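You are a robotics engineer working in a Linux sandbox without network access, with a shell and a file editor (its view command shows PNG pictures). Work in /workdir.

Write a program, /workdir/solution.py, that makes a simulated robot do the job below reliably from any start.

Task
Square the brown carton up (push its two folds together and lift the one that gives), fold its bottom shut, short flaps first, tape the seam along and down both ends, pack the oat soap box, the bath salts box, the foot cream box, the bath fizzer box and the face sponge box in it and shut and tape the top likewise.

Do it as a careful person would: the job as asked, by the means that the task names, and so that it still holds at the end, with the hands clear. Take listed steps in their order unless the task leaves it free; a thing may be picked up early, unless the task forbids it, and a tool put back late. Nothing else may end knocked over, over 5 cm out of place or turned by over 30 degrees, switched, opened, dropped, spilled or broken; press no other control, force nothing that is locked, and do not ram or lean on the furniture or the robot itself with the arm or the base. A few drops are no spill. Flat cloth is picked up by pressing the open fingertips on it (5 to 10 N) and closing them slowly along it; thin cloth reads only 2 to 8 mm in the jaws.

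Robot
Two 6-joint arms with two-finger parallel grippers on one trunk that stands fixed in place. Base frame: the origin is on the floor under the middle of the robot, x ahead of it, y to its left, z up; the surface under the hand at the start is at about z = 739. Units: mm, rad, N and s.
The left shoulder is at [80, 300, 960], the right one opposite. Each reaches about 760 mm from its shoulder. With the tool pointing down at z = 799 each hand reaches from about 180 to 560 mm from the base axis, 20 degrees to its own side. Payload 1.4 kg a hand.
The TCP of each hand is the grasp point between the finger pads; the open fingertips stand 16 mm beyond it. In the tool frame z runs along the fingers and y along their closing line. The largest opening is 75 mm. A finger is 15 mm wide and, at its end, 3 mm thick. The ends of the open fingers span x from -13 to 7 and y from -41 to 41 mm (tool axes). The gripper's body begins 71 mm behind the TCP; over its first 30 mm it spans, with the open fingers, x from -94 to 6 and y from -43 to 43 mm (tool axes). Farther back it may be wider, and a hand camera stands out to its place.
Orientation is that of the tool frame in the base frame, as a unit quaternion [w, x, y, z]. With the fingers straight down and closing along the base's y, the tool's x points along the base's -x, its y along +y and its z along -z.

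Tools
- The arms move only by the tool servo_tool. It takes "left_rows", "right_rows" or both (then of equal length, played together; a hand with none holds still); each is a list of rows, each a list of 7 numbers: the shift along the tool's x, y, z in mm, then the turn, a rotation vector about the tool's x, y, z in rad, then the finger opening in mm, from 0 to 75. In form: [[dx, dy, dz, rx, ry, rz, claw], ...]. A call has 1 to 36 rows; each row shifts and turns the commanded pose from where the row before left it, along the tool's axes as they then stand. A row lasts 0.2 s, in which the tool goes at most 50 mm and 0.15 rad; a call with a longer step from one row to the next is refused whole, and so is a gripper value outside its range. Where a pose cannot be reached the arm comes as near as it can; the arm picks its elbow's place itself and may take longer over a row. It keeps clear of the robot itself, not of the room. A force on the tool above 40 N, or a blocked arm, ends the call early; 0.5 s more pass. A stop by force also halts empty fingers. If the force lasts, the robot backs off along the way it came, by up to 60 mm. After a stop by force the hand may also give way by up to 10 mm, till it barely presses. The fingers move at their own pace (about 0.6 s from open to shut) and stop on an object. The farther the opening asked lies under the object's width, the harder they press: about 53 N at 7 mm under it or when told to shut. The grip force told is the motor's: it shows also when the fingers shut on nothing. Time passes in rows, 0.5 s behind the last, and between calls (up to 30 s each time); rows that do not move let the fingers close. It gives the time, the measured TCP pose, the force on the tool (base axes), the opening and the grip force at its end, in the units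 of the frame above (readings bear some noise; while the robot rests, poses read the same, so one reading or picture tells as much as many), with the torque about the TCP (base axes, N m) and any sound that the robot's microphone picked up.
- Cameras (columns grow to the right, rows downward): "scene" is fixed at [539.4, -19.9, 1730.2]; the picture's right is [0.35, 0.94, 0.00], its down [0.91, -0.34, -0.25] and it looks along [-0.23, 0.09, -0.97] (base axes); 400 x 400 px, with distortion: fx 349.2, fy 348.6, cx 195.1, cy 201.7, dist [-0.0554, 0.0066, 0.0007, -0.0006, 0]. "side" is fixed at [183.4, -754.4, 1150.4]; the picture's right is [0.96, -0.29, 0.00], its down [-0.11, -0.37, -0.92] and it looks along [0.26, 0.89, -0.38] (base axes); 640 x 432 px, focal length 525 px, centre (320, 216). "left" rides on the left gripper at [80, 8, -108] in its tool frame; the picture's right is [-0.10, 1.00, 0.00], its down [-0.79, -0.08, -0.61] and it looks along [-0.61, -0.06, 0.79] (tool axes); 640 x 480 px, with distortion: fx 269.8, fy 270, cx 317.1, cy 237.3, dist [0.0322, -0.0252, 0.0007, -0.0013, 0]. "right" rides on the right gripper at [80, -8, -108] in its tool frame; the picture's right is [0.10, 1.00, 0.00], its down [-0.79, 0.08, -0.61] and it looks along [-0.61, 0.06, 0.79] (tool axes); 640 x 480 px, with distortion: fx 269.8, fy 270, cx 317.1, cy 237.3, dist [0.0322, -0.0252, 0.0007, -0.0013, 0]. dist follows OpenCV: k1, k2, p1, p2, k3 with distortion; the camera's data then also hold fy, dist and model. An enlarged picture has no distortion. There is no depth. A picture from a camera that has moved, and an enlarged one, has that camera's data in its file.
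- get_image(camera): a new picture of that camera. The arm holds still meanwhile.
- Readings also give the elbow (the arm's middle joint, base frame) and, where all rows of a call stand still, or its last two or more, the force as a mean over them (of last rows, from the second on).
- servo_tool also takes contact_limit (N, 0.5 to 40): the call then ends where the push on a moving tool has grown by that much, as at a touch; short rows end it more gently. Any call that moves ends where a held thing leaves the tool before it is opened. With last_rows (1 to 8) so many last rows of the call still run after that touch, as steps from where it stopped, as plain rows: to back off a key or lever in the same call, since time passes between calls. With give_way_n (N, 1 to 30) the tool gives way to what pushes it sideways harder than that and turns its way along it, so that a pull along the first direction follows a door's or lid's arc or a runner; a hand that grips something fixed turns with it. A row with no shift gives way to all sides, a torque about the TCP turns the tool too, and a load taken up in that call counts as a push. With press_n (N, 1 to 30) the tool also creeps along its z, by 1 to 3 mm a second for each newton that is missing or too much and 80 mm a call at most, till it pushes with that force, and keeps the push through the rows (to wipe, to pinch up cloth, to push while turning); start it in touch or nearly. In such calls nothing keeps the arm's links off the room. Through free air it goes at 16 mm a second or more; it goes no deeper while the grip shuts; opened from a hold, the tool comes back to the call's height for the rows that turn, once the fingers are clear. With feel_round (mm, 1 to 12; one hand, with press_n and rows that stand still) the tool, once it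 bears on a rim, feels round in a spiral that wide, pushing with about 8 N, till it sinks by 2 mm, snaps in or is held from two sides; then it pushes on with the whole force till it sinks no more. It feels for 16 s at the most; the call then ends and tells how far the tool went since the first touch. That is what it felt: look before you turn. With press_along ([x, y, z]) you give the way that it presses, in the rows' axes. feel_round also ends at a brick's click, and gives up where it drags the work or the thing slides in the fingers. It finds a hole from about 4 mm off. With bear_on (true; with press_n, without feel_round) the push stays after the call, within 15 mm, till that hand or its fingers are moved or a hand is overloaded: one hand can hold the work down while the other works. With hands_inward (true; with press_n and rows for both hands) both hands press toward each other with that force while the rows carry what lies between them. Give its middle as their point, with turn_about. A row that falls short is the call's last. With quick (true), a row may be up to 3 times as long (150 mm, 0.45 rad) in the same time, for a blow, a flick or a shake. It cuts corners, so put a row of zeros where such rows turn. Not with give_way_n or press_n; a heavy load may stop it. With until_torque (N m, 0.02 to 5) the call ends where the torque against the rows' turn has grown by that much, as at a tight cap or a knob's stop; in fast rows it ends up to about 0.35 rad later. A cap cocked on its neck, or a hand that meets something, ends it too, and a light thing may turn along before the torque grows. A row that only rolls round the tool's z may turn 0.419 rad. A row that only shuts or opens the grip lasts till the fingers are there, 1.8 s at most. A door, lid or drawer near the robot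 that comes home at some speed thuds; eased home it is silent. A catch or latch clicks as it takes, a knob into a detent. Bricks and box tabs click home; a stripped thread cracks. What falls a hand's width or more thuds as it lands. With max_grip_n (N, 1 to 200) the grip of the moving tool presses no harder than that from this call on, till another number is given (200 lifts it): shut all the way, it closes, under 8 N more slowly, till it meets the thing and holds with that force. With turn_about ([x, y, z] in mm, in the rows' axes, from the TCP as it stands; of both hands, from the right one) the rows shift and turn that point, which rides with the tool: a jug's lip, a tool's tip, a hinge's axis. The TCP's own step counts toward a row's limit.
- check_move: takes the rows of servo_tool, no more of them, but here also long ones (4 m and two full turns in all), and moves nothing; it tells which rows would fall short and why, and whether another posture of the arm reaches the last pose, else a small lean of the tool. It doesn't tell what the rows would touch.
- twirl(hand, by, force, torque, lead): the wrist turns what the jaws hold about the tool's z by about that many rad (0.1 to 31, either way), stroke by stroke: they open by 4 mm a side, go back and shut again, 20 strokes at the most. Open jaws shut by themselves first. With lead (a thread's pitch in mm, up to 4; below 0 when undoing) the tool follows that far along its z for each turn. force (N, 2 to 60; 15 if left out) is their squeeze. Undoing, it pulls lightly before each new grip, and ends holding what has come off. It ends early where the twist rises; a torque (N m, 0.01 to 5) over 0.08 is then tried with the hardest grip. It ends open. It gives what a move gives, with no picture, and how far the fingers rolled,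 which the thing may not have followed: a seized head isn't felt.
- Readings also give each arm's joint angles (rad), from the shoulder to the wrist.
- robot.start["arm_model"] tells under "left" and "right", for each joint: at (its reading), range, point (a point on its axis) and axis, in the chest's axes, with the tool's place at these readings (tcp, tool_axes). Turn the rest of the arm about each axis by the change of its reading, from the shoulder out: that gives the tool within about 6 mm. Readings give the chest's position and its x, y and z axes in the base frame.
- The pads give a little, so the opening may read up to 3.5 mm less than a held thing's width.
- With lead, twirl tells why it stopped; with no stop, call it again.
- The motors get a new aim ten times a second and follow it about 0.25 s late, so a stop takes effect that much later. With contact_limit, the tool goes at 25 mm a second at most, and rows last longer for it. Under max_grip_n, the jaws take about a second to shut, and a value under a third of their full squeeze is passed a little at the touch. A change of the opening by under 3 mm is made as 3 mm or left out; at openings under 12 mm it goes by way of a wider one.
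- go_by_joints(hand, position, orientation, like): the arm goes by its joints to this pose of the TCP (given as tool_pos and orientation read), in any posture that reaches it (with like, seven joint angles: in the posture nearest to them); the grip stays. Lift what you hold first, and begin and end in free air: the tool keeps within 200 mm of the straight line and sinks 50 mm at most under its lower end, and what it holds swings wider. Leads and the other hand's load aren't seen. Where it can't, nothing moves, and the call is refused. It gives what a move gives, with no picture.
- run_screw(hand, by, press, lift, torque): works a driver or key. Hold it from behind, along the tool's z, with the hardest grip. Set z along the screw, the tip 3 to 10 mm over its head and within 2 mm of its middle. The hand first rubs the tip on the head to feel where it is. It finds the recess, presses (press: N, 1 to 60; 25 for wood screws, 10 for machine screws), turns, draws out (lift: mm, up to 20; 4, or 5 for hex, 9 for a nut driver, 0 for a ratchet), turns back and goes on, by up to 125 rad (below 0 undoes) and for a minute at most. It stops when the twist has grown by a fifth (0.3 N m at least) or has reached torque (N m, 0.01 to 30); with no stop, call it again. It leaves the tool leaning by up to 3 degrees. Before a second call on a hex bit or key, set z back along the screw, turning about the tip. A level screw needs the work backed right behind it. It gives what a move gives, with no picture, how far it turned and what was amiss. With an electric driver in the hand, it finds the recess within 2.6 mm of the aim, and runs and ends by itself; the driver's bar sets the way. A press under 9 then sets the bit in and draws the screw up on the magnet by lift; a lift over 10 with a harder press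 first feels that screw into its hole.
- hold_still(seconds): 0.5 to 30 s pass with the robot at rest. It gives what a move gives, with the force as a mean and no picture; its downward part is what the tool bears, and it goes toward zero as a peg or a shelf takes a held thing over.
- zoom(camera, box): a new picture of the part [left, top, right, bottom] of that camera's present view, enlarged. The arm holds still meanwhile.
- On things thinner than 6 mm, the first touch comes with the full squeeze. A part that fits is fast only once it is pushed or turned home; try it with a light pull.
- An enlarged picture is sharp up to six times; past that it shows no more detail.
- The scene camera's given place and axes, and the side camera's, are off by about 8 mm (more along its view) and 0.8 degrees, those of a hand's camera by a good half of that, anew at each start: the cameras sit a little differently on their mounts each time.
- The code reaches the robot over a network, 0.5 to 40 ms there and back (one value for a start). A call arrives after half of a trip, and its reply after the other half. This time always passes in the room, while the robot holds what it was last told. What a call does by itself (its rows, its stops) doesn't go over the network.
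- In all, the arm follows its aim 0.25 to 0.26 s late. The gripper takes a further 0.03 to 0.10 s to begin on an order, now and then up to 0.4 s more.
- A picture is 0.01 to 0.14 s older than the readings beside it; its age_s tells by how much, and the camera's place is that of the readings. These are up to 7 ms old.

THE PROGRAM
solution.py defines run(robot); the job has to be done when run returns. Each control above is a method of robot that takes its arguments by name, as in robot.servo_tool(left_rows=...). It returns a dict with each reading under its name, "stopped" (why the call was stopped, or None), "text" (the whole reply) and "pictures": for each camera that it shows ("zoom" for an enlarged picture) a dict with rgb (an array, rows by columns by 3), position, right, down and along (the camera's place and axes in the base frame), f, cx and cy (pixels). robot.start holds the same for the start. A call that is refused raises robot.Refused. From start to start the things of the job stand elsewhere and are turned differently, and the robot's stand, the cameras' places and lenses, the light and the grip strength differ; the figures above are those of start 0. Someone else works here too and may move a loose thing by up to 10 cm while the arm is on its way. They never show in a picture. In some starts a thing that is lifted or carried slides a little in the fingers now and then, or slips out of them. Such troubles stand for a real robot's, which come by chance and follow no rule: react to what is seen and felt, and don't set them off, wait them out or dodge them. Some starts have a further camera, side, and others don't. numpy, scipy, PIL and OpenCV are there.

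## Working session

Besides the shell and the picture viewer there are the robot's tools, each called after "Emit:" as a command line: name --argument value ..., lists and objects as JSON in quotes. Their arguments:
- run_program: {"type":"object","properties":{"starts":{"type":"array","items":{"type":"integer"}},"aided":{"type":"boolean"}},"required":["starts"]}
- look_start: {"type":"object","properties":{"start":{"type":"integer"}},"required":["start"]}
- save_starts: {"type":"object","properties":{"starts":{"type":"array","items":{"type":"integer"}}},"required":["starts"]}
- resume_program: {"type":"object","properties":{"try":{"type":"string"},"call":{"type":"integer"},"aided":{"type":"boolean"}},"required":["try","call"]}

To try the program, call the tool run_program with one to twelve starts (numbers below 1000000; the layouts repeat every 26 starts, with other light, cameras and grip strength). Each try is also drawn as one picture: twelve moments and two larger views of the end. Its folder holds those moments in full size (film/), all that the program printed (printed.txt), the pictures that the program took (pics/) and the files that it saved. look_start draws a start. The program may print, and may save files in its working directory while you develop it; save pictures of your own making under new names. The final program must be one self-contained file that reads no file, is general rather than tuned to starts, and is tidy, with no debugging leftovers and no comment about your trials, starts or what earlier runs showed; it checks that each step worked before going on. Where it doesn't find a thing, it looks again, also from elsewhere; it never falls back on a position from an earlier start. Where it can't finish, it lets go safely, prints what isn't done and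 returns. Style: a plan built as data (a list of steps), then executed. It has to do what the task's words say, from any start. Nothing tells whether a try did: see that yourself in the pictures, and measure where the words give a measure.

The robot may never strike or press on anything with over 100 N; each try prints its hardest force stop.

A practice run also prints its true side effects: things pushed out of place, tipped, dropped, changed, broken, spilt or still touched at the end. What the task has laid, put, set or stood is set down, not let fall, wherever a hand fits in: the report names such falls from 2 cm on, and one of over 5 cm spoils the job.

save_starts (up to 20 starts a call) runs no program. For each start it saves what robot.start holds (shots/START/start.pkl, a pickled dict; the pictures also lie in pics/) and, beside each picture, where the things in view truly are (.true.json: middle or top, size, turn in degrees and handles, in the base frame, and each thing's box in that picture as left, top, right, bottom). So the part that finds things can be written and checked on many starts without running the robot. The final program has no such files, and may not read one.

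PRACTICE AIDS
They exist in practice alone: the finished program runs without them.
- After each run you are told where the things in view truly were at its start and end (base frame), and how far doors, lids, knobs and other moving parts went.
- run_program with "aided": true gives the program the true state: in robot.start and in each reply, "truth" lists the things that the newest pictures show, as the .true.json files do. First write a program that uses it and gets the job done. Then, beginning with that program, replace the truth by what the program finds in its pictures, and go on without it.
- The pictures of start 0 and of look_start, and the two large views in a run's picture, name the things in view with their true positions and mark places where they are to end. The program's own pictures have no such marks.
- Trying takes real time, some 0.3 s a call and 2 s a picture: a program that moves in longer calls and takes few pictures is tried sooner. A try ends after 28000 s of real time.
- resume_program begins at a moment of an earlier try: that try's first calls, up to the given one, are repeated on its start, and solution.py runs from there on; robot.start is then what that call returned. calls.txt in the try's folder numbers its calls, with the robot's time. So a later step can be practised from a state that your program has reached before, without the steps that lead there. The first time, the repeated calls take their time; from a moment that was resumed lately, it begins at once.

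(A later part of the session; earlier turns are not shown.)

```bash
cd /workdir && cat src/a_geometry.py src/b_motion.py
```

```text
import contextlib
import functools
import itertools
import math
import re
from collections import namedtuple

import cv2
import numpy as np
from scipy import ndimage, optimize
from scipy.spatial.transform import Rotation

# ---------------------------------------------------------------- geometry

EX, EY, UP = np.eye(3)
ZERO = np.zeros(3)
SIDE = {"left": 1, "right": -1}
OTHER = {"left": "right", "right": "left"}


class Failed(Exception):
    """A step did not reach its goal."""


def vec(*parts):
    return np.array(parts, float)


def norm(v):
    return np.sqrt(np.square(v).sum(-1))


def unit(v):
    v = np.asarray(v, float)
    return v / norm(v)[..., None]


def cos(degrees):
    return np.cos(np.radians(degrees))


def sin(degrees):
    return np.sin(np.radians(degrees))


def heading(v):
    return np.degrees(np.arctan2(v[1], v[0]))


def wrap(degrees, period=360):
    return (degrees + period / 2) % period - period / 2


def turn(axis, degrees):
    return cv2.Rodrigues(unit(axis) * math.radians(degrees))[0]


def turn_vector(R):
    return Rotation.from_matrix(R).as_rotvec()


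def axes(z, x):
    """The frame with this z whose x lies nearest to the given one."""
    z = unit(z)
    x = unit(x - z * np.dot(x, z))
    y = z[1] * x[2] - z[2] * x[1], z[2] * x[0] - z[0] * x[2], z[0] * x[1] - z[1] * x[0]
    return np.array([x, y, z]).T


class Pose:
    def __init__(self, p=ZERO, R=np.eye(3)):
        self.p, self.R = np.array(p, float), R

    def __matmul__(self, other):
        if isinstance(other, Pose):
            return Pose(self.p + self.R @ other.p, self.R @ other.R)
        return self.p + np.asarray(other, float) @ self.R.T

    def __add__(self, shift):
        return Pose(self.p + shift, self.R)

    def inverse(self):
        return Pose(-self.R.T @ self.p, self.R.T)

    def toward(self, other, share):
        step = Rotation.from_rotvec(turn_vector(self.R.T @ other.R) * share)
        return Pose(self.p + (other.p - self.p) * share, self.R @ step.as_matrix())

    def back(self, distance):
        return self + -distance * self.R[:, 2]


def apart(a, b):
    """How far two poses lie apart, with a degree counted as 2 mm."""
    return norm(a.p - b.p) + 2 * np.degrees(norm(turn_vector(a.R.T @ b.R)))


Block = namedtuple("Block", "pose half")


def block_gap(balls, block):
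    """Least distance from balls (..., n, 4) to a block."""
    d = np.abs((balls[..., :3] - block.pose.p) @ block.pose.R) - block.half
    return (norm(np.maximum(d, 0)) + np.minimum(d.max(-1), 0) - balls[..., 3]).min(-1)


def ball_gap(a, b):
    p, q = a[..., :3], b[..., :3]
    square = (p * p).sum(-1)[..., None] + (q * q).sum(-1)[..., None, :]
    square = square - 2 * p @ np.swapaxes(q, -1, -2)
    return (np.sqrt(np.abs(square)) - a[..., None, 3] - b[..., None, :, 3]).min((-1, -2))


# ---------------------------------------------------------------- arm model

SHOULDER = vec(60, 300, 960)
UPPER_ARM, FOREARM, WRIST_LINK, ELBOW_BEND = 264, 252.2, 74, 0.24
WRIST_TO_TCP = vec(44, 0, 166.3)
TIP = vec(0, 0, 16)
FINGERTIP_BALLS = 6
JOINT_LOW = vec(-2.58, -1.535, 0.035, -1.535, 0.035, -2.059)
JOINT_HIGH = vec(3.02, 2.059, 3.054, 1.535, 3.106, 2.059)
JOINT_STIFFNESS = vec(80, 80, 80, 10, 10, 10) * 1000
ROBOT_BLOCKS = [Block(Pose((60, 0, 862)), vec(120, 415, 31)),
                Block(Pose((0, 0, 1300)), vec(45, 45, 420))]


def forward(hand, q):
    """Tool places, tool axes and link points for joint angles (..., 6)."""
    q = np.asarray(q, float)[..., None]
    s = -SIDE[hand]
    ahead = np.cos(q[..., 0, :]) * EX + s * np.sin(q[..., 0, :]) * EY
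    across = np.cos(q[..., 0, :]) * EY - s * np.sin(q[..., 0, :]) * EX

    def along(angle):
        return ahead * np.cos(angle) + UP * np.sin(angle)

    a1 = np.pi / 2 - q[..., 1, :]
    a2 = a1 - q[..., 2, :] + ELBOW_BEND
    a3 = a2 - q[..., 3, :] - ELBOW_BEND
    shoulder = SHOULDER * (1, -s, 1) + 20 * ahead
    elbow = shoulder + UPPER_ARM * along(a1)
    pitch = elbow + FOREARM * along(a2)
    link, out = along(a3), along(a3 + np.pi / 2)
    wrist = pitch + WRIST_LINK * link
    yaw, roll = q[..., 4, :] - np.pi / 2, q[..., 5, :]
    z = link * np.cos(yaw) - s * across * np.sin(yaw)
    side = across * np.cos(yaw) + s * link * np.sin(yaw)
    x = -out * np.cos(roll) + s * side * np.sin(roll)
    y = side * np.cos(roll) + s * out * np.sin(roll)
    R = np.stack([x, y, z], -1)
    return wrist + R @ WRIST_TO_TCP, R, (shoulder, elbow, pitch, wrist, along(a2 + np.pi / 2), out)


def tool_pose(hand, q):
    return Pose(*forward(hand, q)[:2])


def joints(hand, pose):
    """Joint angles for a tool pose, and a margin to the stretched and the folded arm."""
    s = -SIDE[hand]
    vx, vy, vz = (pose.p - pose.R @ WRIST_TO_TCP - SHOULDER * (1, -s, 1)).tolist()
    swing, radius = math.atan2(vy, vx), math.hypot(vx, vy)
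    ahead, across, up = (turn(UP, -math.degrees(swing)) @ pose.R).tolist()
    a3 = math.atan2(up[2], ahead[2])
    a3 -= 2 * math.pi * (a3 > 2)
    out = [u * math.cos(a3) - a * math.sin(a3) for a, u in zip(ahead, up)]
    far, high = radius - 20 - WRIST_LINK * math.cos(a3), vz - WRIST_LINK * math.sin(a3)
    span = math.hypot(far, high)
    bend = math.acos(min(1, (span ** 2 - UPPER_ARM ** 2 - FOREARM ** 2) / (2 * UPPER_ARM * FOREARM))
                     if span > 20 else -1)
    a1 = math.atan2(high, far) + math.atan2(FOREARM * math.sin(bend),
                                            UPPER_ARM + FOREARM * math.cos(bend))
    q = vec(s * swing, math.pi / 2 - a1, bend + ELBOW_BEND, a1 - bend - a3 - ELBOW_BEND,
            math.atan2(math.hypot(ahead[2], up[2]), s * across[2]), math.atan2(s * out[1], -out[0]))
    return q, min(512 - span, radius - 90) / 150


def joint_torque(hand, q, point, force):
    """Joint torques (N mm) that put out a force at a point given in the tool frame."""
    p, R, _ = forward(hand, q + 1e-5 * np.eye(7, 6, -1))
    places = p + R @ point
    return (places[1:] - places[0]) @ force / 1e-5


@functools.lru_cache(maxsize=64)
def hand_balls(hand, grip):
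    """Balls (x, y, z, radius) that fill the gripper, from its tips on, and its camera."""
    finger = [(0, 14, 2), (0, 6, 3), (-3, -4, 4), (-2, -15, 5), (-14, -15, 5), (-2, -30, 7),
              (-18, -30, 7), (-30, -32, 6), (-3, -46, 9), (-25, -46, 9), (-48, -48, 8),
              (-5, -62, 11), (-30, -62, 11), (-55, -62, 10), (-80, -63, 9)]
    balls = [(x, s * (grip / 2 + r), z, r) for x, z, r in finger for s in (-1, 1)]
    balls += [(-44, 0, z, 31) for z in (-100, -125, -150, -175)] + [(-85, 0, -105, 14)]
    balls += [(x, y, -84, 14) for x in (-82, -57, -32, -6) for y in (-30, 0, 30)]
    balls += [(x, SIDE[hand] * x / 10, 0.12 * x - 122, 7) for x in (0, 15, 30, 45, 60)]
    return np.array(balls + [(86, 8 * SIDE[hand], -116, 16)], float)


def arm_balls(hand, q, carried):
    """Balls of the whole arm at joint angles (n, 6), with those that the tool carries."""
    p, R, (shoulder, elbow, pitch, wrist, over, out) = forward(hand, q)
    links = [(shoulder + (elbow - shoulder) * t, 40) for t in np.linspace(0.3, 1, 5)]
    links += [(elbow + (pitch - elbow) * t + 55 * (1 - t) * over, 36) for t in np.linspace(0, 1, 8)]
    links += [(wrist + 45 * out, 30), (wrist + 68 * out, 31),
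              (pitch + (wrist - pitch) / 3 + 25 * out, 28)]
    centres = np.concatenate([p[:, None] + carried[:, :3] @ np.swapaxes(R, 1, 2),
                              np.stack([c for c, _ in links], 1)], 1)
    radii = np.concatenate([carried[:, 3], [r for _, r in links]])
    return np.dstack([centres, np.broadcast_to(radii, centres.shape[:2])])
from a_geometry import *

# ---------------------------------------------------------------- motion

Aim = namedtuple("Aim", "pose grip force near", defaults=(None, ZERO, ()))
Aim.__doc__ = """A tool pose, the finger opening, the force to put on the work there,
and the blocks that nothing but shut fingertips may touch."""
Load = namedtuple("Load", "names grasp balls weight centre contact")
Load.__doc__ = """What a hand carries: the names of its blocks, the tool's pose on it, and in the
tool frame the balls that fill it, its weight's centre and the point that does the work."""
NO_LOAD = Load((), Pose(), np.zeros((0, 4)), 0, ZERO, TIP)
DOWN = axes(-UP, -EX)
TURNS = [turn(UP, way) @ turn(EY, -lean) @ turn(UP, roll - way) @ DOWN
         for lean in range(0, 76, 15)
         for way in np.linspace(0, 360, max(1, round(22 * sin(lean))), endpoint=False)
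         for roll in range(0, 360, 30)]
PARKED = vec(0.1, -0.7, 2.1, 1.15, 1.57, 0)


def tip_at(point, R):
    return Pose(point - R @ TIP, R)


def shifted(path, by):
    return [aim._replace(pose=aim.pose + by) for aim in path]


class Arm:
    """One arm. Its poses are true ones; its joint angles and its command are the motors'."""

    def __init__(self, hand):
        self.hand = hand
        self.base, self.offsets = Pose(), np.zeros(6)
        self.aim = self.command = None
        self.load, self.push, self.astray = NO_LOAD, ZERO, False

    def pose_at(self, q):
        return self.base @ tool_pose(self.hand, q + self.offsets)

    def solve(self, pose):
        """Joint angles for a pose, and how far (rad) they are from any limit."""
        q, margin = joints(self.hand, self.base.inverse() @ pose)
        q -= self.offsets
        return q, min(margin, *(q - JOINT_LOW).tolist(), *(JOINT_HIGH - q).tolist())

    def joints(self):
        return self.solve(self.aim.pose)[0]

    def yielding(self, aim):
        """The joint angles under whose command the soft joints come to rest at the aim."""
        q = self.solve(aim.pose)[0]
        torque = joint_torque(self.hand, q + self.offsets, self.load.contact, aim.force)
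        torque += joint_torque(self.hand, q + self.offsets, self.load.centre, UP * self.load.weight)
        return np.clip(q + torque / JOINT_STIFFNESS, JOINT_LOW, JOINT_HIGH)

    def balls(self, q, grip=None):
        grip = self.aim.grip if grip is None else grip
        carried = np.vstack([hand_balls(self.hand, grip), self.load.balls])
        balls = arm_balls(self.hand, np.atleast_2d(q) + self.offsets, carried)
        balls[..., :3] = self.base @ balls[..., :3]
        return balls


class Rig:
    """The robot, its last readings and the blocks that its arms keep clear of."""

    def __init__(self, robot):
        self.robot = robot
        self.reading = robot.start
        self.arms = {h: Arm(h) for h in SIDE}
        self.blocks = {}
        self.sounds = []
        self.random = np.random.default_rng(0)
        self.take_stock()

    def take_stock(self):
        """Take the measured poses for the commanded ones."""
        for h, arm in self.arms.items():
            arm.command, arm.astray = self.read_pose(h), False
            arm.aim = Aim(self.pose(h), 0 if arm.load.weight else min(75, max(0, self.width(h))))

    def read_pose(self, hand):
        w, x, y, z = self.reading[hand + "_orientation"]
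        return Pose(self.reading[hand + "_tool_pos"], Rotation.from_quat([x, y, z, w]).as_matrix())

    def angles(self, hand):
        return joints(hand, self.read_pose(hand))[0]

    def pose(self, hand):
        return self.arms[hand].pose_at(self.angles(hand))

    def width(self, hand):
        return self.reading[hand + "_width"]

    def force(self, hand):
        return vec(*self.reading.get(hand + "_mean force", self.reading[hand + "_force"]))

    def wait(self, seconds):
        self.reading = self.robot.hold_still(seconds=seconds)

    def move(self, paths, speed=25, rest=0):
        """Lead the hands through lists of aims, together, at so many mm a row."""
        paths = {h: [p] if isinstance(p, Aim) else p for h, p in paths.items()}
        tracks = {h: [self.arms[h].aim] for h in paths}
        for i in range(max(map(len, paths.values()))):
            legs, count = {}, 1
            for h, path in paths.items():
                a, b = tracks[h][-1], path[min(i, len(path) - 1)]
                legs[h] = a, b
                contact = self.arms[h].load.contact
                count = max(count, norm(b.pose.p - a.pose.p) / speed, norm(b.force - a.force) / 4,
                            norm(b.pose @ contact - a.pose @ contact) / speed,
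                            norm(turn_vector(a.pose.R.T @ b.pose.R)) / min(0.13, speed / 150))
            count = int(np.ceil(count - 1e-6))
            for h, (a, b) in legs.items():
                pivot = Pose(self.arms[h].load.contact)
                tracks[h] += [Aim((a.pose @ pivot).toward(b.pose @ pivot, t) @ pivot.inverse(),
                                  a.grip if b.grip is None else b.grip,
                                  a.force + (b.force - a.force) * t)
                              for t in np.arange(1, count + 1) / count]
        steps = [{h: track[k] for h, track in tracks.items()}
                 for k in range(1, len(tracks[next(iter(tracks))]))]
        self.play(steps + steps[-1:] * rest)

    def play(self, steps, **options):
        rows = {h: [] for h in steps[0]}
        for step in steps:
            commands = {h: tool_pose(h, self.arms[h].yielding(aim)) for h, aim in step.items()}
            jumps = [self.arms[h].command.inverse() @ c for h, c in commands.items()]
            count = 1 + int(max(max(norm(j.p) / 49, norm(turn_vector(j.R)) / 0.147) for j in jumps))
            for h, aim in step.items():
                arm = self.arms[h]
                first = arm.command
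                for t in np.arange(1, count + 1) / count:
                    command = first.toward(commands[h], t)
                    row = arm.command.inverse() @ command
                    rows[h].append([float(v) for v in (*row.p, *turn_vector(row.R), aim.grip)])
                    arm.command, arm.aim, arm.push = command, aim, aim.force
        for k in range(0, len(next(iter(rows.values()))), 36):
            self.reading = self.robot.servo_tool(**{h + "_rows": r[k:k + 36] for h, r in rows.items()}, **options)
            self.sounds += re.findall(r"\w+", str(self.reading.get("heard", "")))
            trouble = self.reading["stopped"]
            for h, arm in self.arms.items():
                arm.astray |= h + " hand out of reach" in self.reading["text"]
                if arm.load.weight and (self.width(h) < 12 or h + " hand): the held thing left" in str(trouble)):
                    trouble, arm.load = "the %s has slipped from the fingers" % arm.load.names[0], NO_LOAD
            if self.reading["stopped"]:
                self.take_stock()
            if trouble:
                raise Failed(trouble)

    def resync(self, hand):
        """After a row that fell short, bring the robot's command back to the one kept here."""
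        arm = self.arms[hand]
        if arm.astray:
            x, y, z, w = Rotation.from_matrix(arm.command.R).as_quat().tolist()
            with contextlib.suppress(self.robot.Refused):
                self.reading = self.robot.go_by_joints(hand=hand, position=arm.command.p.tolist(),
                                                       orientation=[w, x, y, z])
                arm.astray = False

    def shift(self, hand, by, **options):
        aim = self.arms[hand].aim
        self.move({hand: Aim(aim.pose + by, aim.grip)}, **options)

    def grip(self, hand, opening, force=200):
        self.play([{hand: self.arms[hand].aim._replace(grip=opening)}] * 3, max_grip_n=force)

    def lag(self, hand, aim):
        contact = self.arms[hand].load.contact
        return aim.pose @ contact - self.pose(hand) @ contact

    def steer(self, hand, path, speed, limit=20):
        """Follow a path aim by aim, making up for where the soft arm comes to rest; gives the last lag."""
        trim = ZERO
        for aim in path:
            self.move({hand: aim._replace(pose=aim.pose + trim)}, speed, rest=1)
            lag = self.lag(hand, aim)
            if norm(lag) > limit:
                raise Failed("the %s hand has met something on its way" % hand)
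            trim = np.clip(trim + 0.7 * lag, -8, 8)
        return lag

    def lead(self, paths, speed):
        """Follow paths with a thing between both hands' tips, squeezing along the line between them."""
        trims, swing = {h: ZERO for h in SIDE}, np.eye(3)
        for pair in zip(*(paths[h] for h in SIDE)):
            aims = dict(zip(SIDE, pair))
            self.move({h: aim._replace(pose=aim.pose + trims[h], force=swing @ aim.force)
                       for h, aim in aims.items()}, speed, rest=1)
            lags = {h: self.lag(h, aim) * (1, 1, 0) for h, aim in aims.items()}
            line = pair[0].pose @ TIP - pair[1].pose @ TIP
            askew = lags["left"] - lags["right"]
            trims = {h: np.clip(trims[h] + 0.5 * (lags[h] - s * unit(line) * (askew @ unit(line)) / 2), -30, 30)
                     for h, s in SIDE.items()}
            swing = turn(UP, heading(line - askew) - heading(line))
            self.lags = getattr(self, "lags", [])[-12:] + ["%d,%d/%d,%d" % (*lags["left"][:2], *lags["right"][:2])]  # DEV
            if max(map(norm, lags.values())) > 45:
                raise Failed("the fingertips have slipped")

    def gaps(self, hand, q, grip=None, ignore=()):
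        """Clearance (mm) of the arm at each of the joint angles."""
        balls = self.arms[hand].balls(q, grip)
        ignore = (*ignore, *self.arms[hand].load.names)
        blocks = ROBOT_BLOCKS + [b for name, b in self.blocks.items() if name not in ignore]
        gaps = [block_gap(balls, block) for block in blocks]
        if "other arm" not in ignore:
            other = self.arms[OTHER[hand]]
            gaps.append(ball_gap(balls, other.balls(other.joints())) - 10)
        return np.min(gaps, 0)

    def ease(self, paths, ignore=(), beat=-np.inf):
        """How easily the paths can be followed; below zero they cannot."""
        score, angles = 1, {}
        for h, path in paths.items():
            angles[h] = []
            for aim in path:
                q, margin = self.arms[h].solve(aim.pose)
                score = min(score, margin - 0.05)
                if score <= beat:
                    return score
                angles[h].append(q)
        for h, path in paths.items():
            for aim, q in zip(path, angles[h]):
                if aim.near and score > beat:
                    balls = self.arms[h].balls(q, aim.grip)[:, 0 if aim.grip else FINGERTIP_BALLS:]
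                    score = min(score, *(block_gap(balls, block)[0] / 25 for block in aim.near))
        if score <= beat:
            return score
        grips = {h: max(a.grip or 0 for a in path) for h, path in paths.items()}
        if len(paths) == 2:
            ignore = (*ignore, "other arm")
            left, right = (arm.balls(angles[h] + [arm.yielding(aim) for aim in paths[h]], grips[h])
                           for h, arm in self.arms.items())
            score = min(score, (ball_gap(left, right).min() - 8) / 50)
        for h in paths:
            score = min(score, self.gaps(h, angles[h], grips[h], ignore).min() / 60)
        return score

    def best(self, make, options, ignore=(), enough=np.inf, least=-np.inf):
        """The easiest of the paths that make(*option) gives: (ease, option, paths)."""
        best = (least, None, None)
        for option in options:
            paths = make(*option)
            score = self.ease(paths, ignore, best[0]) if paths else least
            if score > best[0]:
                best = (score, option, paths)
            if score >= enough:
                break
        return best

    def route(self, hand, goal, grip, ignore):
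        """Joint angles that lead from the arm's aim to the goal through free air."""
        first = self.arms[hand].joints()
        ends = np.array([first, goal])
        weight = vec(450, 450, 400, 250, 200, 130) + 150 * bool(self.arms[hand].load.weight > 3)
        end_gaps = self.gaps(hand, ends, grip, ignore)

        def free(a, b, room):
            q = np.linspace(a, b, int(norm((b - a) * weight) / 20) + 2)
            away = norm((q[:, None] - ends) * weight)
            needed = np.minimum(room, (end_gaps - 3 + 0.1 * away).min(1))
            return all((self.gaps(hand, q[k::3], grip, ignore) >= needed[k::3]).all()
                       for k in (1, 0, 2)[:len(q)])

        def length(way):
            return norm(np.diff(way, axis=0) * weight).sum()

        low, high = JOINT_LOW + vec(.2, .8, .5, .1, .25, .1), JOINT_HIGH - vec(.2, .2, .1, .1, .25, .1)
        for room, spread in ((35, 0.5), (25, 0.8), (15, 1.2), (8, 1.2)):
            ways = [ends]
            for _ in range(300):
                size = spread * self.random.uniform(0.2, 1)
                common = self.random.normal(0, size, 6)
                shares = [(0.5,), (0.1, 0.9), (0, 1), (0.1,), (0.9,)][self.random.integers(5)]
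                vias = [first + (goal - first) * t + common + self.random.normal(0, size / 3, 6)
                        for t in shares]
                ways.append(np.array([first, *np.clip(vias, low, high), goal]))
            for way in sorted(ways, key=length):
                if all(free(a, b, room) for a, b in zip(way, way[1:])):
                    return way
        raise Failed("no free way for the %s arm" % hand)

    def travel(self, hand, aim, ignore=(), speed=40):
        """Go to an aim round everything known."""
        grip = self.arms[hand].aim.grip if aim.grip is None else aim.grip
        way = self.route(hand, self.arms[hand].solve(aim.pose)[0], grip, ignore)
        path = []
        for a, b in zip(way, way[1:]):
            line = np.linspace(a, b, 9)
            p, R, _ = forward(hand, line)
            rows = max(norm(np.diff(p + R @ self.arms[hand].load.contact, axis=0)).max() / speed,
                       norm(np.diff(p, axis=0)).max() / speed,
                       norm(turn_vector(np.swapaxes(R[:-1], 1, 2) @ R[1:])).max() / 0.125,
                       np.abs(b - a).max() / 8 / 0.2) * 8.4
            path += [Aim(self.arms[hand].pose_at(q), grip) for q in np.linspace(a, b, int(rows) + 2)[1:]]
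            path.append(path[-1])
        self.resync(hand)
        self.move({hand: path}, speed)
        self.resync(hand)

    def park(self, *hands):
        for h in hands or SIDE:
            if norm(self.arms[h].joints() - PARKED) > 0.02:
                self.travel(h, Aim(self.arms[h].pose_at(PARKED)))

    def withdraw(self):
        """Ease off whatever the hands press on, and raise them till they are clear."""
        paths = {}
        for h, arm in self.arms.items():
            paths[h] = [Aim(arm.aim.pose + -15 * arm.push / max(norm(arm.push), 1), arm.aim.grip)]
            while len(paths[h]) < 11 and self.gaps(h, arm.solve(paths[h][-1].pose)[0], None, ["other arm"]) < 15:
                higher = paths[h][-1].pose.back(8) + 14 * UP
                if arm.solve(higher)[1] < 0:
                    break
                paths[h].append(Aim(higher, arm.aim.grip))
        self.move(paths, 12)
```

```bash
cd /workdir && cat src/d_find.py; cat go.sh lg.sh dry.sh dev/ed.py
```

```text
from c_vision import *

# ---------------------------------------------------------------- finding things

GIFTS = {"oat soap box": vec(82, 52, 32), "bath salts box": vec(90, 50, 38), "foot cream box": vec(115, 36, 32),
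         "bath fizzer box": vec(50, 50, 40), "face sponge box": vec(55, 45, 30)}
HUB, HANDLE = vec(-105, 60, 26), vec(-230, 33, 0)
# Colours in light and in shade, as the logarithms of red (real) and blue (imaginary) over green.
PALETTE = {"oat soap box": (0.08 - 0.48j, 0.18 - 0.63j, 0.27 - 0.8j),
           "bath salts box": (-0.33, -0.6 - 0.02j),
           "foot cream box": (0.05 + 0.2j, 0.25 + 0.4j),
           "bath fizzer box": (0.45 - 0.35j, 0.53 - 0.2j, 0.58 - 0.45j, 0.66 - 0.58j),
           "face sponge box": (-0.21 - 0.26j, -0.38 - 0.37j),
           "tape gun": (0.4, 0.75 - 0.05j, 1 - 0.1j),
           "wood": (0.17 - 0.31j, 0.26 - 0.44j, 0.35 - 0.47j),
           "tape": (0.43 - 0.68j, 0.55 - 0.83j),
           "tray": (-0.15 - 0.08j, -0.07 - 0.14j),
           "other": (0, 0.08 - 0.12j, 0.22 - 0.15j, 0.31 - 0.22j)}


def tones(view, dark=4):
    return np.log(cv2.GaussianBlur(view.rgb.astype(np.float32), None, 0.8) + dark)


@functools.lru_cache(maxsize=32)
def likeness(view, tint):
    """How clearly each pixel has a colour of the palette; the colour cast is judged by the wood."""
    red, green, blue = cv2.split(tones(view, 25))
    colour, wood = red - green + 1j * (blue - green), 0.25 - 0.38j
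    woody = colour[np.abs(colour / wood - 1) < 0.25] / wood
    if len(woody) > colour.size / 10:
        colour -= 1j * wood * np.median(woody.imag)
    gaps = {name: np.min([np.abs(colour - c) for c in colours], 0) for name, colours in PALETTE.items()}
    own = gaps.pop(tint)
    return np.float32(np.clip(0.5 + 12 * (np.min(list(gaps.values()), 0) - own), 0, 1))


def consensus(views, tint, points, screens=()):
    """The mean likeness of the points to a tint, and the number of views that show them."""
    seen = np.array([in_sight(view, points, screens) for view in views])
    like = np.array([sample(likeness(view, tint), view.pixels(points)) for view in views])
    return (like * seen).sum(0) / np.maximum(seen.sum(0), 1), seen.sum(0)


def level(x, y, z, yaw):
    return Pose((x, y, z), turn(UP, yaw))


@functools.lru_cache(maxsize=None)
def rim(*half):
    """The ends of short stretches along the edges of a block."""
    ends = []
    for axis in np.flatnonzero(half):
        count = math.ceil(half[axis] / 13)
        step = np.eye(3)[axis] * half[axis] / count
        places = [np.unique([-h, h]) for h in half]
        places[axis] = step[axis] * np.arange(1 - count, count, 2)
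        ends += [(p - step, p + step) for p in itertools.product(*places)]
    return np.array(ends)


def stretches(blocks):
    return np.vstack([block.pose @ rim(*block.half) for block in blocks])


def in_sight(view, points, blocks):
    free = view.sees(points)
    for block in blocks:
        eye, way = block.pose.inverse() @ view.pose.p, (points - view.pose.p) @ block.pose.R + 1e-9
        half = np.maximum(block.half - 1, 0.01) * np.sign(way)
        enter, leave = ((-half - eye) / way).max(-1), ((half - eye) / way).min(-1)
        free &= (enter > leave) | (leave < 0) | ((1 - enter) * norm(way) < 3)
    return free


class Tracer:
    """Lays the edges of blocks over those in some views; with a tint, their outline over its outline."""

    def __init__(self, views, tint=None, screens=()):
        self.views, self.tint, self.screens, self.fields = views, tint, list(screens), []
        for view in views:
            if tint:
                image = cv2.morphologyEx(likeness(view, tint), cv2.MORPH_CLOSE, np.ones((5, 5)))
                if tint != "wood":
                    image[ndimage.binary_erosion(ndimage.binary_fill_holes(image > 0.5))] = 1
                image = cv2.GaussianBlur(image, None, 1)[..., None] / 3
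            else:
                image = tones(view) / 1.7
            down, right = np.gradient(image, axis=(0, 1))
            doubled = np.square(right + 1j * down).sum(-1)
            slope = np.sqrt(np.abs(doubled)).astype(np.float32) + 1e-6
            field = doubled / slope / np.hypot(cv2.dilate(slope, np.ones((5, 5))), 0.025)
            self.fields.append(np.dstack([field.real, field.imag]).astype(np.float32))

    def shown(self, blocks):
        """Each view, its edge field, its pixels to a mm, and the stretches that it shows."""
        ends = stretches(blocks)
        for view, field in zip(self.views, self.fields):
            chosen = in_sight(view, ends.mean(1), blocks + self.screens) & view.sees(ends).all(1)
            chosen &= norm(np.diff(view.pixels(ends), axis=1))[:, 0] > 3
            if self.tint:
                beyond = ends.mean(1) + unit(ends.mean(1) - view.pose.p)
                chosen &= (np.abs(blocks[0].pose.inverse() @ beyond) > blocks[0].half).any(1)
            if chosen.any():
                yield view, field, view.focal[0] / norm(ends.mean((0, 1)) - view.pose.p), chosen

    @staticmethod
    def response(field, ends, count):
        """How much of an edge runs between each two pixels."""
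        a, b = ends[..., 0, :], ends[..., 1, :]
        x, y = np.moveaxis(unit(b - a + 1e-6), -1, 0)
        mean = sum(sample(field, a + (b - a) * (k + 0.5) / count) for k in range(count)) / count
        return mean[..., 0] * (y * y - x * x) - mean[..., 1] * 2 * x * y

    def search(self, shape, pose, reach, yaws, step=6, keep=3):
        """The best few poses within reach of a guess, for shape(pose)."""
        shifts = ground((-reach, -reach), (reach + 1, reach + 1), 0, step)
        scores, blurred = np.zeros((len(yaws), *shifts.shape[:2])), {}
        for score, yaw in zip(scores, yaws):
            blocks = shape(Pose(pose.p, turn(UP, yaw) @ pose.R))
            for view, field, scale, chosen in self.shown(blocks):
                if view not in blurred:
                    blur = 0.5 * step * scale
                    blurred[view] = math.hypot(blur, 1.3) * (cv2.GaussianBlur(field, None, blur)
                                                             - cv2.GaussianBlur(field, None, 4 * blur))
                ends = stretches(blocks)[chosen] + shifts[:, :, None, None]
                score += (self.response(blurred[view], view.pixels(ends), 2)
                          * view.sees(ends.mean(-2))).sum(-1)
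        peaks = np.argwhere(scores == ndimage.maximum_filter(scores, 5))
        peaks = sorted(peaks, key=lambda k: -scores[tuple(k)])[:keep]
        return [Pose(pose.p + shifts[i, j], turn(UP, yaws[k]) @ pose.R) for k, i, j in peaks]

    def snap(self, blocks, reach):
        """For the stretches in each view, the nearest clear edge within so many mm."""
        ends = stretches(blocks)
        for view, field, scale, chosen in self.shown(blocks):
            pixels = view.pixels(ends[chosen])
            normal = unit(pixels[:, 1] - pixels[:, 0])[:, ::-1] * (1, -1)
            offsets = np.linspace(-1, 1, 2 * int(2 * reach * scale) + 3)[:, None]
            moved = pixels + (offsets[..., None] * normal * reach * scale)[:, :, None]
            response = self.response(field, moved, 6)
            best = (response * (1 - 0.4 * offsets ** 2)).argmax(0), np.arange(len(pixels))
            yield view, chosen, moved[best].mean(1), normal / scale, np.maximum(response[best], 0)

    def support(self, blocks, part=slice(None)):
        """The clearness of the edges along all shown stretches of the blocks, or of a part of them."""
        owner = np.concatenate([np.full(len(rim(*b.half)), k) for k, b in enumerate(blocks)])
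        wanted = np.isin(owner, np.arange(len(blocks))[part])
        return np.concatenate([[0]] + [clear[wanted[chosen]] for _, chosen, _, _, clear in self.snap(blocks, 3)])

    def refine(self, shape, spread):
        """The numbers with which the edges of shape(numbers) fit best."""
        x = np.zeros(len(spread))
        for reach in (20, 12, 6, 4, 3) if self.tint else (8, 6, 4, 3):
            found = list(self.snap(shape(x), reach))

            def errors(x):
                middles = stretches(shape(x)).mean(1)
                return np.concatenate([[0]] + [((view.pixels(middles[chosen]) - at) * normal).sum(1)[clear > 0.25]
                                               for view, chosen, at, normal, clear in found])

            x = adjust(errors, vec(*spread), (reach, 0.7 * reach), x)
        return x

    def locate(self, shape, guess, reach, yaws, step=6):
        """The level pose near a guess that fits shape(pose) best, and its support."""
        found = []
        for rough in self.search(shape, guess, reach, yaws, step):
            def placed(x):
                return Pose(rough.p + (x[0], x[1], 0), turn(UP, x[2]) @ rough.R)
            found.append(placed(self.refine(lambda x: shape(placed(x)), (8, 8, 6))))
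        best = max(found, key=lambda pose: self.support(shape(pose)).sum())
        return best, self.support(shape(best)).mean()


def solid(size):
    return lambda pose: [Block(pose, vec(*size) / 2)]


def ring(pose, radius):
    return [Block(pose @ level(0, 0, 0, a) @ Pose(radius * EX), radius / 7 * EY) for a in range(0, 360, 18)]


def gun_shape(gun):
    """The red parts of the tape gun: its handle and the rim of its hub."""
    return [Block(gun @ Pose(HANDLE), vec(62, 9.7, 14.5))] + ring(gun @ Pose(HUB), 34.5)


def fit_reel(view, gun, spread):
    """The numbers with which the dark ring round the hub of gun(numbers) fits a close view."""
    x, radius = np.zeros(len(spread)), 36.7
    spokes = np.arange(25, 49, 0.1)[:, None, None] * [turn(UP, a) @ EX for a in range(0, 360, 3)]

    def face(x):
        return gun(x) @ Pose(HUB - 1.2 * UP)

    for _ in range(2):
        points = face(x) @ spokes
        red = np.log(sample(np.float32(view.rgb[..., 0]), view.pixels(points)) + 6)
        dark = ndimage.gaussian_filter1d(red, 7, 0, order=2) * ndimage.minimum_filter1d(view.sees(points), 30, 0)
        rays = (points[dark.argmax(0), range(dark.shape[1])] - view.pose.p)[dark.max(0) > 0.006]

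        def errors(x):
            eye, way = face(x).inverse() @ view.pose.p, rays @ face(x).R
            return norm(eye - way * eye[2] / way[:, 2:]) - radius

        fit = adjust(errors, vec(*spread), (8, 4, 2, 1, 0.5, 0.3, 0.3), x)
        if (np.abs(errors(fit)) < 0.4).sum() > 20:
            x = fit
    return x


def find_table(views, z):
    """The least rectangle round all wood that is seen at a height."""
    points = ground((0, -1000), (1100, 900), z, 5)
    like, seen = consensus(views, "wood", points)
    labels, _ = ndimage.label(ndimage.binary_opening(like > 0.5, iterations=2))
    areas = np.bincount(labels[labels > 0], minlength=1)
    wood = points[areas[labels] > areas.max() / 8]
    if len(wood) < 4000:
        raise Failed("the table is not in sight")
    bare = points[(like < 0.3) & (seen > 0)]

    def bounds(yaw):
        R = turn(UP, yaw)
        low, high = np.percentile(wood @ R, (0.1, 99.9), axis=0)
        return Block(Pose(R @ (low + high) / 2 - 50 * UP, R), (high - low) / 2 + 50 * UP)

    def misfit(block):
        return (np.abs(block.pose.inverse() @ bare) < block.half)[:, :2].all(1).sum()

    return min(map(bounds, range(-40, 50)), key=misfit)


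def spot(views, tint, area, height, size, screens=()):
    """Where over an area most of a tint is seen at a height, and how much."""
    points = area.pose @ ground(-area.half, area.half, area.half[2] + height, 5)
    like = ndimage.uniform_filter(consensus(views, tint, points, screens)[0], int(size / 5))
    return points.reshape(-1, 3)[like.argmax()], like.max()


def find_gift(views, area, name, sizes, tray, screens):
    """A box that lies on an area, on the tray where there is one; the first of its sizes is the likeliest."""
    place, amount = spot(views, name, area, 4 + sizes[0][2] / 2, 30, screens)
    on_tray = not tray or (np.abs(tray.pose.inverse() @ place) < tray.half + 8)[:2].all()
    found, least = None, 0.25
    for size in sizes if amount > 0.3 else ():
        guess = Pose(place + (7 * on_tray - 4 + (size - sizes[0])[2] / 2) * UP)
        pose, support = Tracer(views, name, screens).locate(solid(size), guess, 60, range(0, 180, 10))
        find_gift.support = support  # DEV
        if support > least:
            found, least = Block(pose, size / 2), support + 0.04
    return found


def find_gun(views, table, guess=None):
    """The tape gun, near a guess or anywhere on the table."""
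    if guess:
        rough, reach, yaws, least = guess @ Pose(HUB), 36, range(-15, 16, 3), 0.55
    else:
        place, amount = spot(views, "tape gun", table, 35 + HUB[2], 55)
        rough, reach, yaws, least = Pose(place), 12, range(-180, 180, 3), 0.25 if amount > 0.4 else 1
    hub, support = Tracer(views, "tape gun").locate(lambda hub: gun_shape(hub @ Pose(-HUB)), rough, reach, yaws)
    find_gun.support = support  # DEV
    return hub @ Pose(-HUB) if support > least else None


def find_tray(views, size, guess):
    pose, _ = Tracer(views, "wood").locate(solid(size), guess, 48, range(0, 180, 4))
    return solid(size)(pose)[0]


def find_leaflet(views, table):
    sheet = solid((298, 420, 0))
    guess = table.pose @ Pose(table.half * (-1, 1, 1) + (500, -550, 130), turn(EY, -60))
    for reach, swing in ((80, 12), (200, 40)):
        pose, support = Tracer(views).locate(sheet, guess, reach, range(-swing, swing + 1, 4), 10)
        if support > 0.55:
            break
    return Block(pose.back(25), vec(150, 212, 28))


def flat_shape(flat):
    """The flat carton and the two slots between its upper flaps."""
    slots = [Block(flat @ Pose((-35, s * 88, 4)), 37 * EY) for s in (-1, 1)]
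    return [Block(flat, vec(186, 126, 4))] + slots


class Carton(namedtuple("Carton", "pose flaps below skew", defaults=((0,) * 4, 0, 0))):
    """The carton. Its x runs along the long walls, its z to the end that is worked on.

    The flaps there go round from +x (short, long, short, long), in degrees inward;
    below is the angle of those at the other end, and skew how far it is from square.
    """

    @property
    def top(self):
        return self.pose @ Pose(51 * UP)

    @property
    def flat(self):
        """The pose that the lying carton would have if it were pressed flat."""
        return self.pose @ lying(Pose(), 90 - self.skew).pose.inverse()

    @property
    def is_flat(self):
        return self.skew == 90

    @property
    def is_upright(self):
        return self.pose.R[2, 2] > 0.9

    def bent(self, k, angle):
        return self._replace(flaps=(*self.flaps[:k], angle, *self.flaps[k + 1:]))

    def bounds(self):
        low, high = 54 if self.below else 126, 54 + 72 * cos(min(90, *np.abs(self.flaps)))
        half = vec(114 + 72 * sin(self.skew) ** 2, 4 + 75 * cos(self.skew), (high + low) / 2)
        return Block(self.pose @ Pose(UP * (high - low) / 2), half)

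    def panels(self):
        """Four walls, four flaps at the end that is worked on, four at the other."""
        short = turn(UP, -self.skew)
        sides = [Pose(112 * EX, short), level(*short @ EY * 77, 90)]
        sides = [self.pose @ level(0, 0, 0, yaw) @ side for yaw in (0, 180) for side in sides]
        halves = [vec(0, 77, 47), vec(0, 112, 51)] * 2
        panels = list(map(Block, sides, halves))
        for s, angles in ((1, self.flaps), (-1, [self.below] * 4)):
            for side, half, angle in zip(sides, halves, angles):
                hinge = side @ Pose(s * half[2] * UP, turn(EY, -s * angle))
                panels.append(Block(hinge @ Pose(s * 37.5 * UP), vec(0, half[1] - 3, 37.5)))
        return panels


def lying(flat, angle):
    """The flat carton, opened till its short walls stand at an angle."""
    return Carton(flat @ Pose((75 * cos(angle) - 75, 0, 72 * sin(angle)), axes(-EY, -EX)), skew=90 - angle)


def find_carton(tracer, guess, reach):
    """The carton that fits best near a guess, and how clearly its edges show."""
    def merit(carton):
        return (tracer.support(carton.panels()) - 0.3).sum() - np.abs(np.subtract(carton.flaps, guess.flaps)).sum() / 40

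    def refined(carton):
        def changed(x):
            return Carton(Pose(carton.pose.p + (x[0], x[1], 0), turn(UP, x[2]) @ carton.pose.R),
                          tuple(carton.flaps + x[4:]), carton.below, carton.skew + x[3])
        return changed(tracer.refine(lambda x: changed(x).panels(), (8, 8, 5, 3, 3, 3, 3, 3)))

    yaws = range(-(reach // 12) * 4, reach // 3 + 1, 4)
    if guess.is_flat:
        pose, support = tracer.locate(flat_shape, guess.flat, reach, yaws, 8)
        return lying(pose, 0), min(support + 0.03, tracer.support(flat_shape(pose), [1, 2]).mean() + 0.08)
    poses = tracer.search(lambda pose: guess._replace(pose=pose).panels(), guess.pose, reach, yaws, 8)
    carton = max((refined(guess._replace(pose=pose)) for pose in poses), key=merit)
    if guess.is_upright and guess.flaps[1] < 80:
        for k in (1, 3, 0, 2):
            carton = max((carton.bent(k, angle) for angle in (carton.flaps[k], *range(-15, 96, 5))), key=merit)
        carton = refined(carton)
    return carton, tracer.support(carton.panels()).mean()
cat > /workdir/solution.py <<F
import sys; sys.path.insert(0,'/workdir/dev')
from devjob import *
def run(robot): logged(robot,$1)
F
# lg.sh RUN FROMSTEP [TOSTEP] [exclude]
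sed -n "/^== $2 /,/^== ${3:-99} /p" runs/$1/log.txt | grep -vE "${4:-lags|roll |station}" | cut -c1-135
# dry.sh A B [first last]
A=$1; B=$2; shift; shift
python3 dev/dry3.py $A $@ > /tmp/dA.txt 2>&1 & python3 dev/dry3.py $B $@ > /tmp/dB.txt 2>&1; wait
cat /tmp/dA.txt /tmp/dB.txt | python3 -c "
import sys,re
st='';n=0
for l in sys.stdin:
    l=l.rstrip()
    if l.startswith('=='): st=l.split()[1]; t=l
    if 'slide ' in l: n+=1
    if l.startswith('##'): print('slides',n,'\n'+l,end=' '); n=0; continue
    m=re.match(r'  ([a-z ]+) (-?\d\.\d\d) ',l)
    if l.startswith('  !') or (m and float(m[2])<0.03 and m[1]!='station') or not l.startswith(('  ','==')) or 'File' in l: print('[%s]'%st,re.sub(r' cpu\d+','',l).strip()[:100],end='; ')
"
def sub(f,*pairs):
    f='/workdir/'+(f if '/' in f else __import__('glob').glob('src/'+f+'_*.py',root_dir='/workdir')[0]); s=open(f).read()
    for a,b in zip(pairs[::2],pairs[1::2]):
        if isinstance(a,tuple): i=s.index(a[0]); a=s[i:s.index(a[1],i)]
        assert a in s,a
        s=s.replace(a,b)
    open(f,'w').write(s)
```

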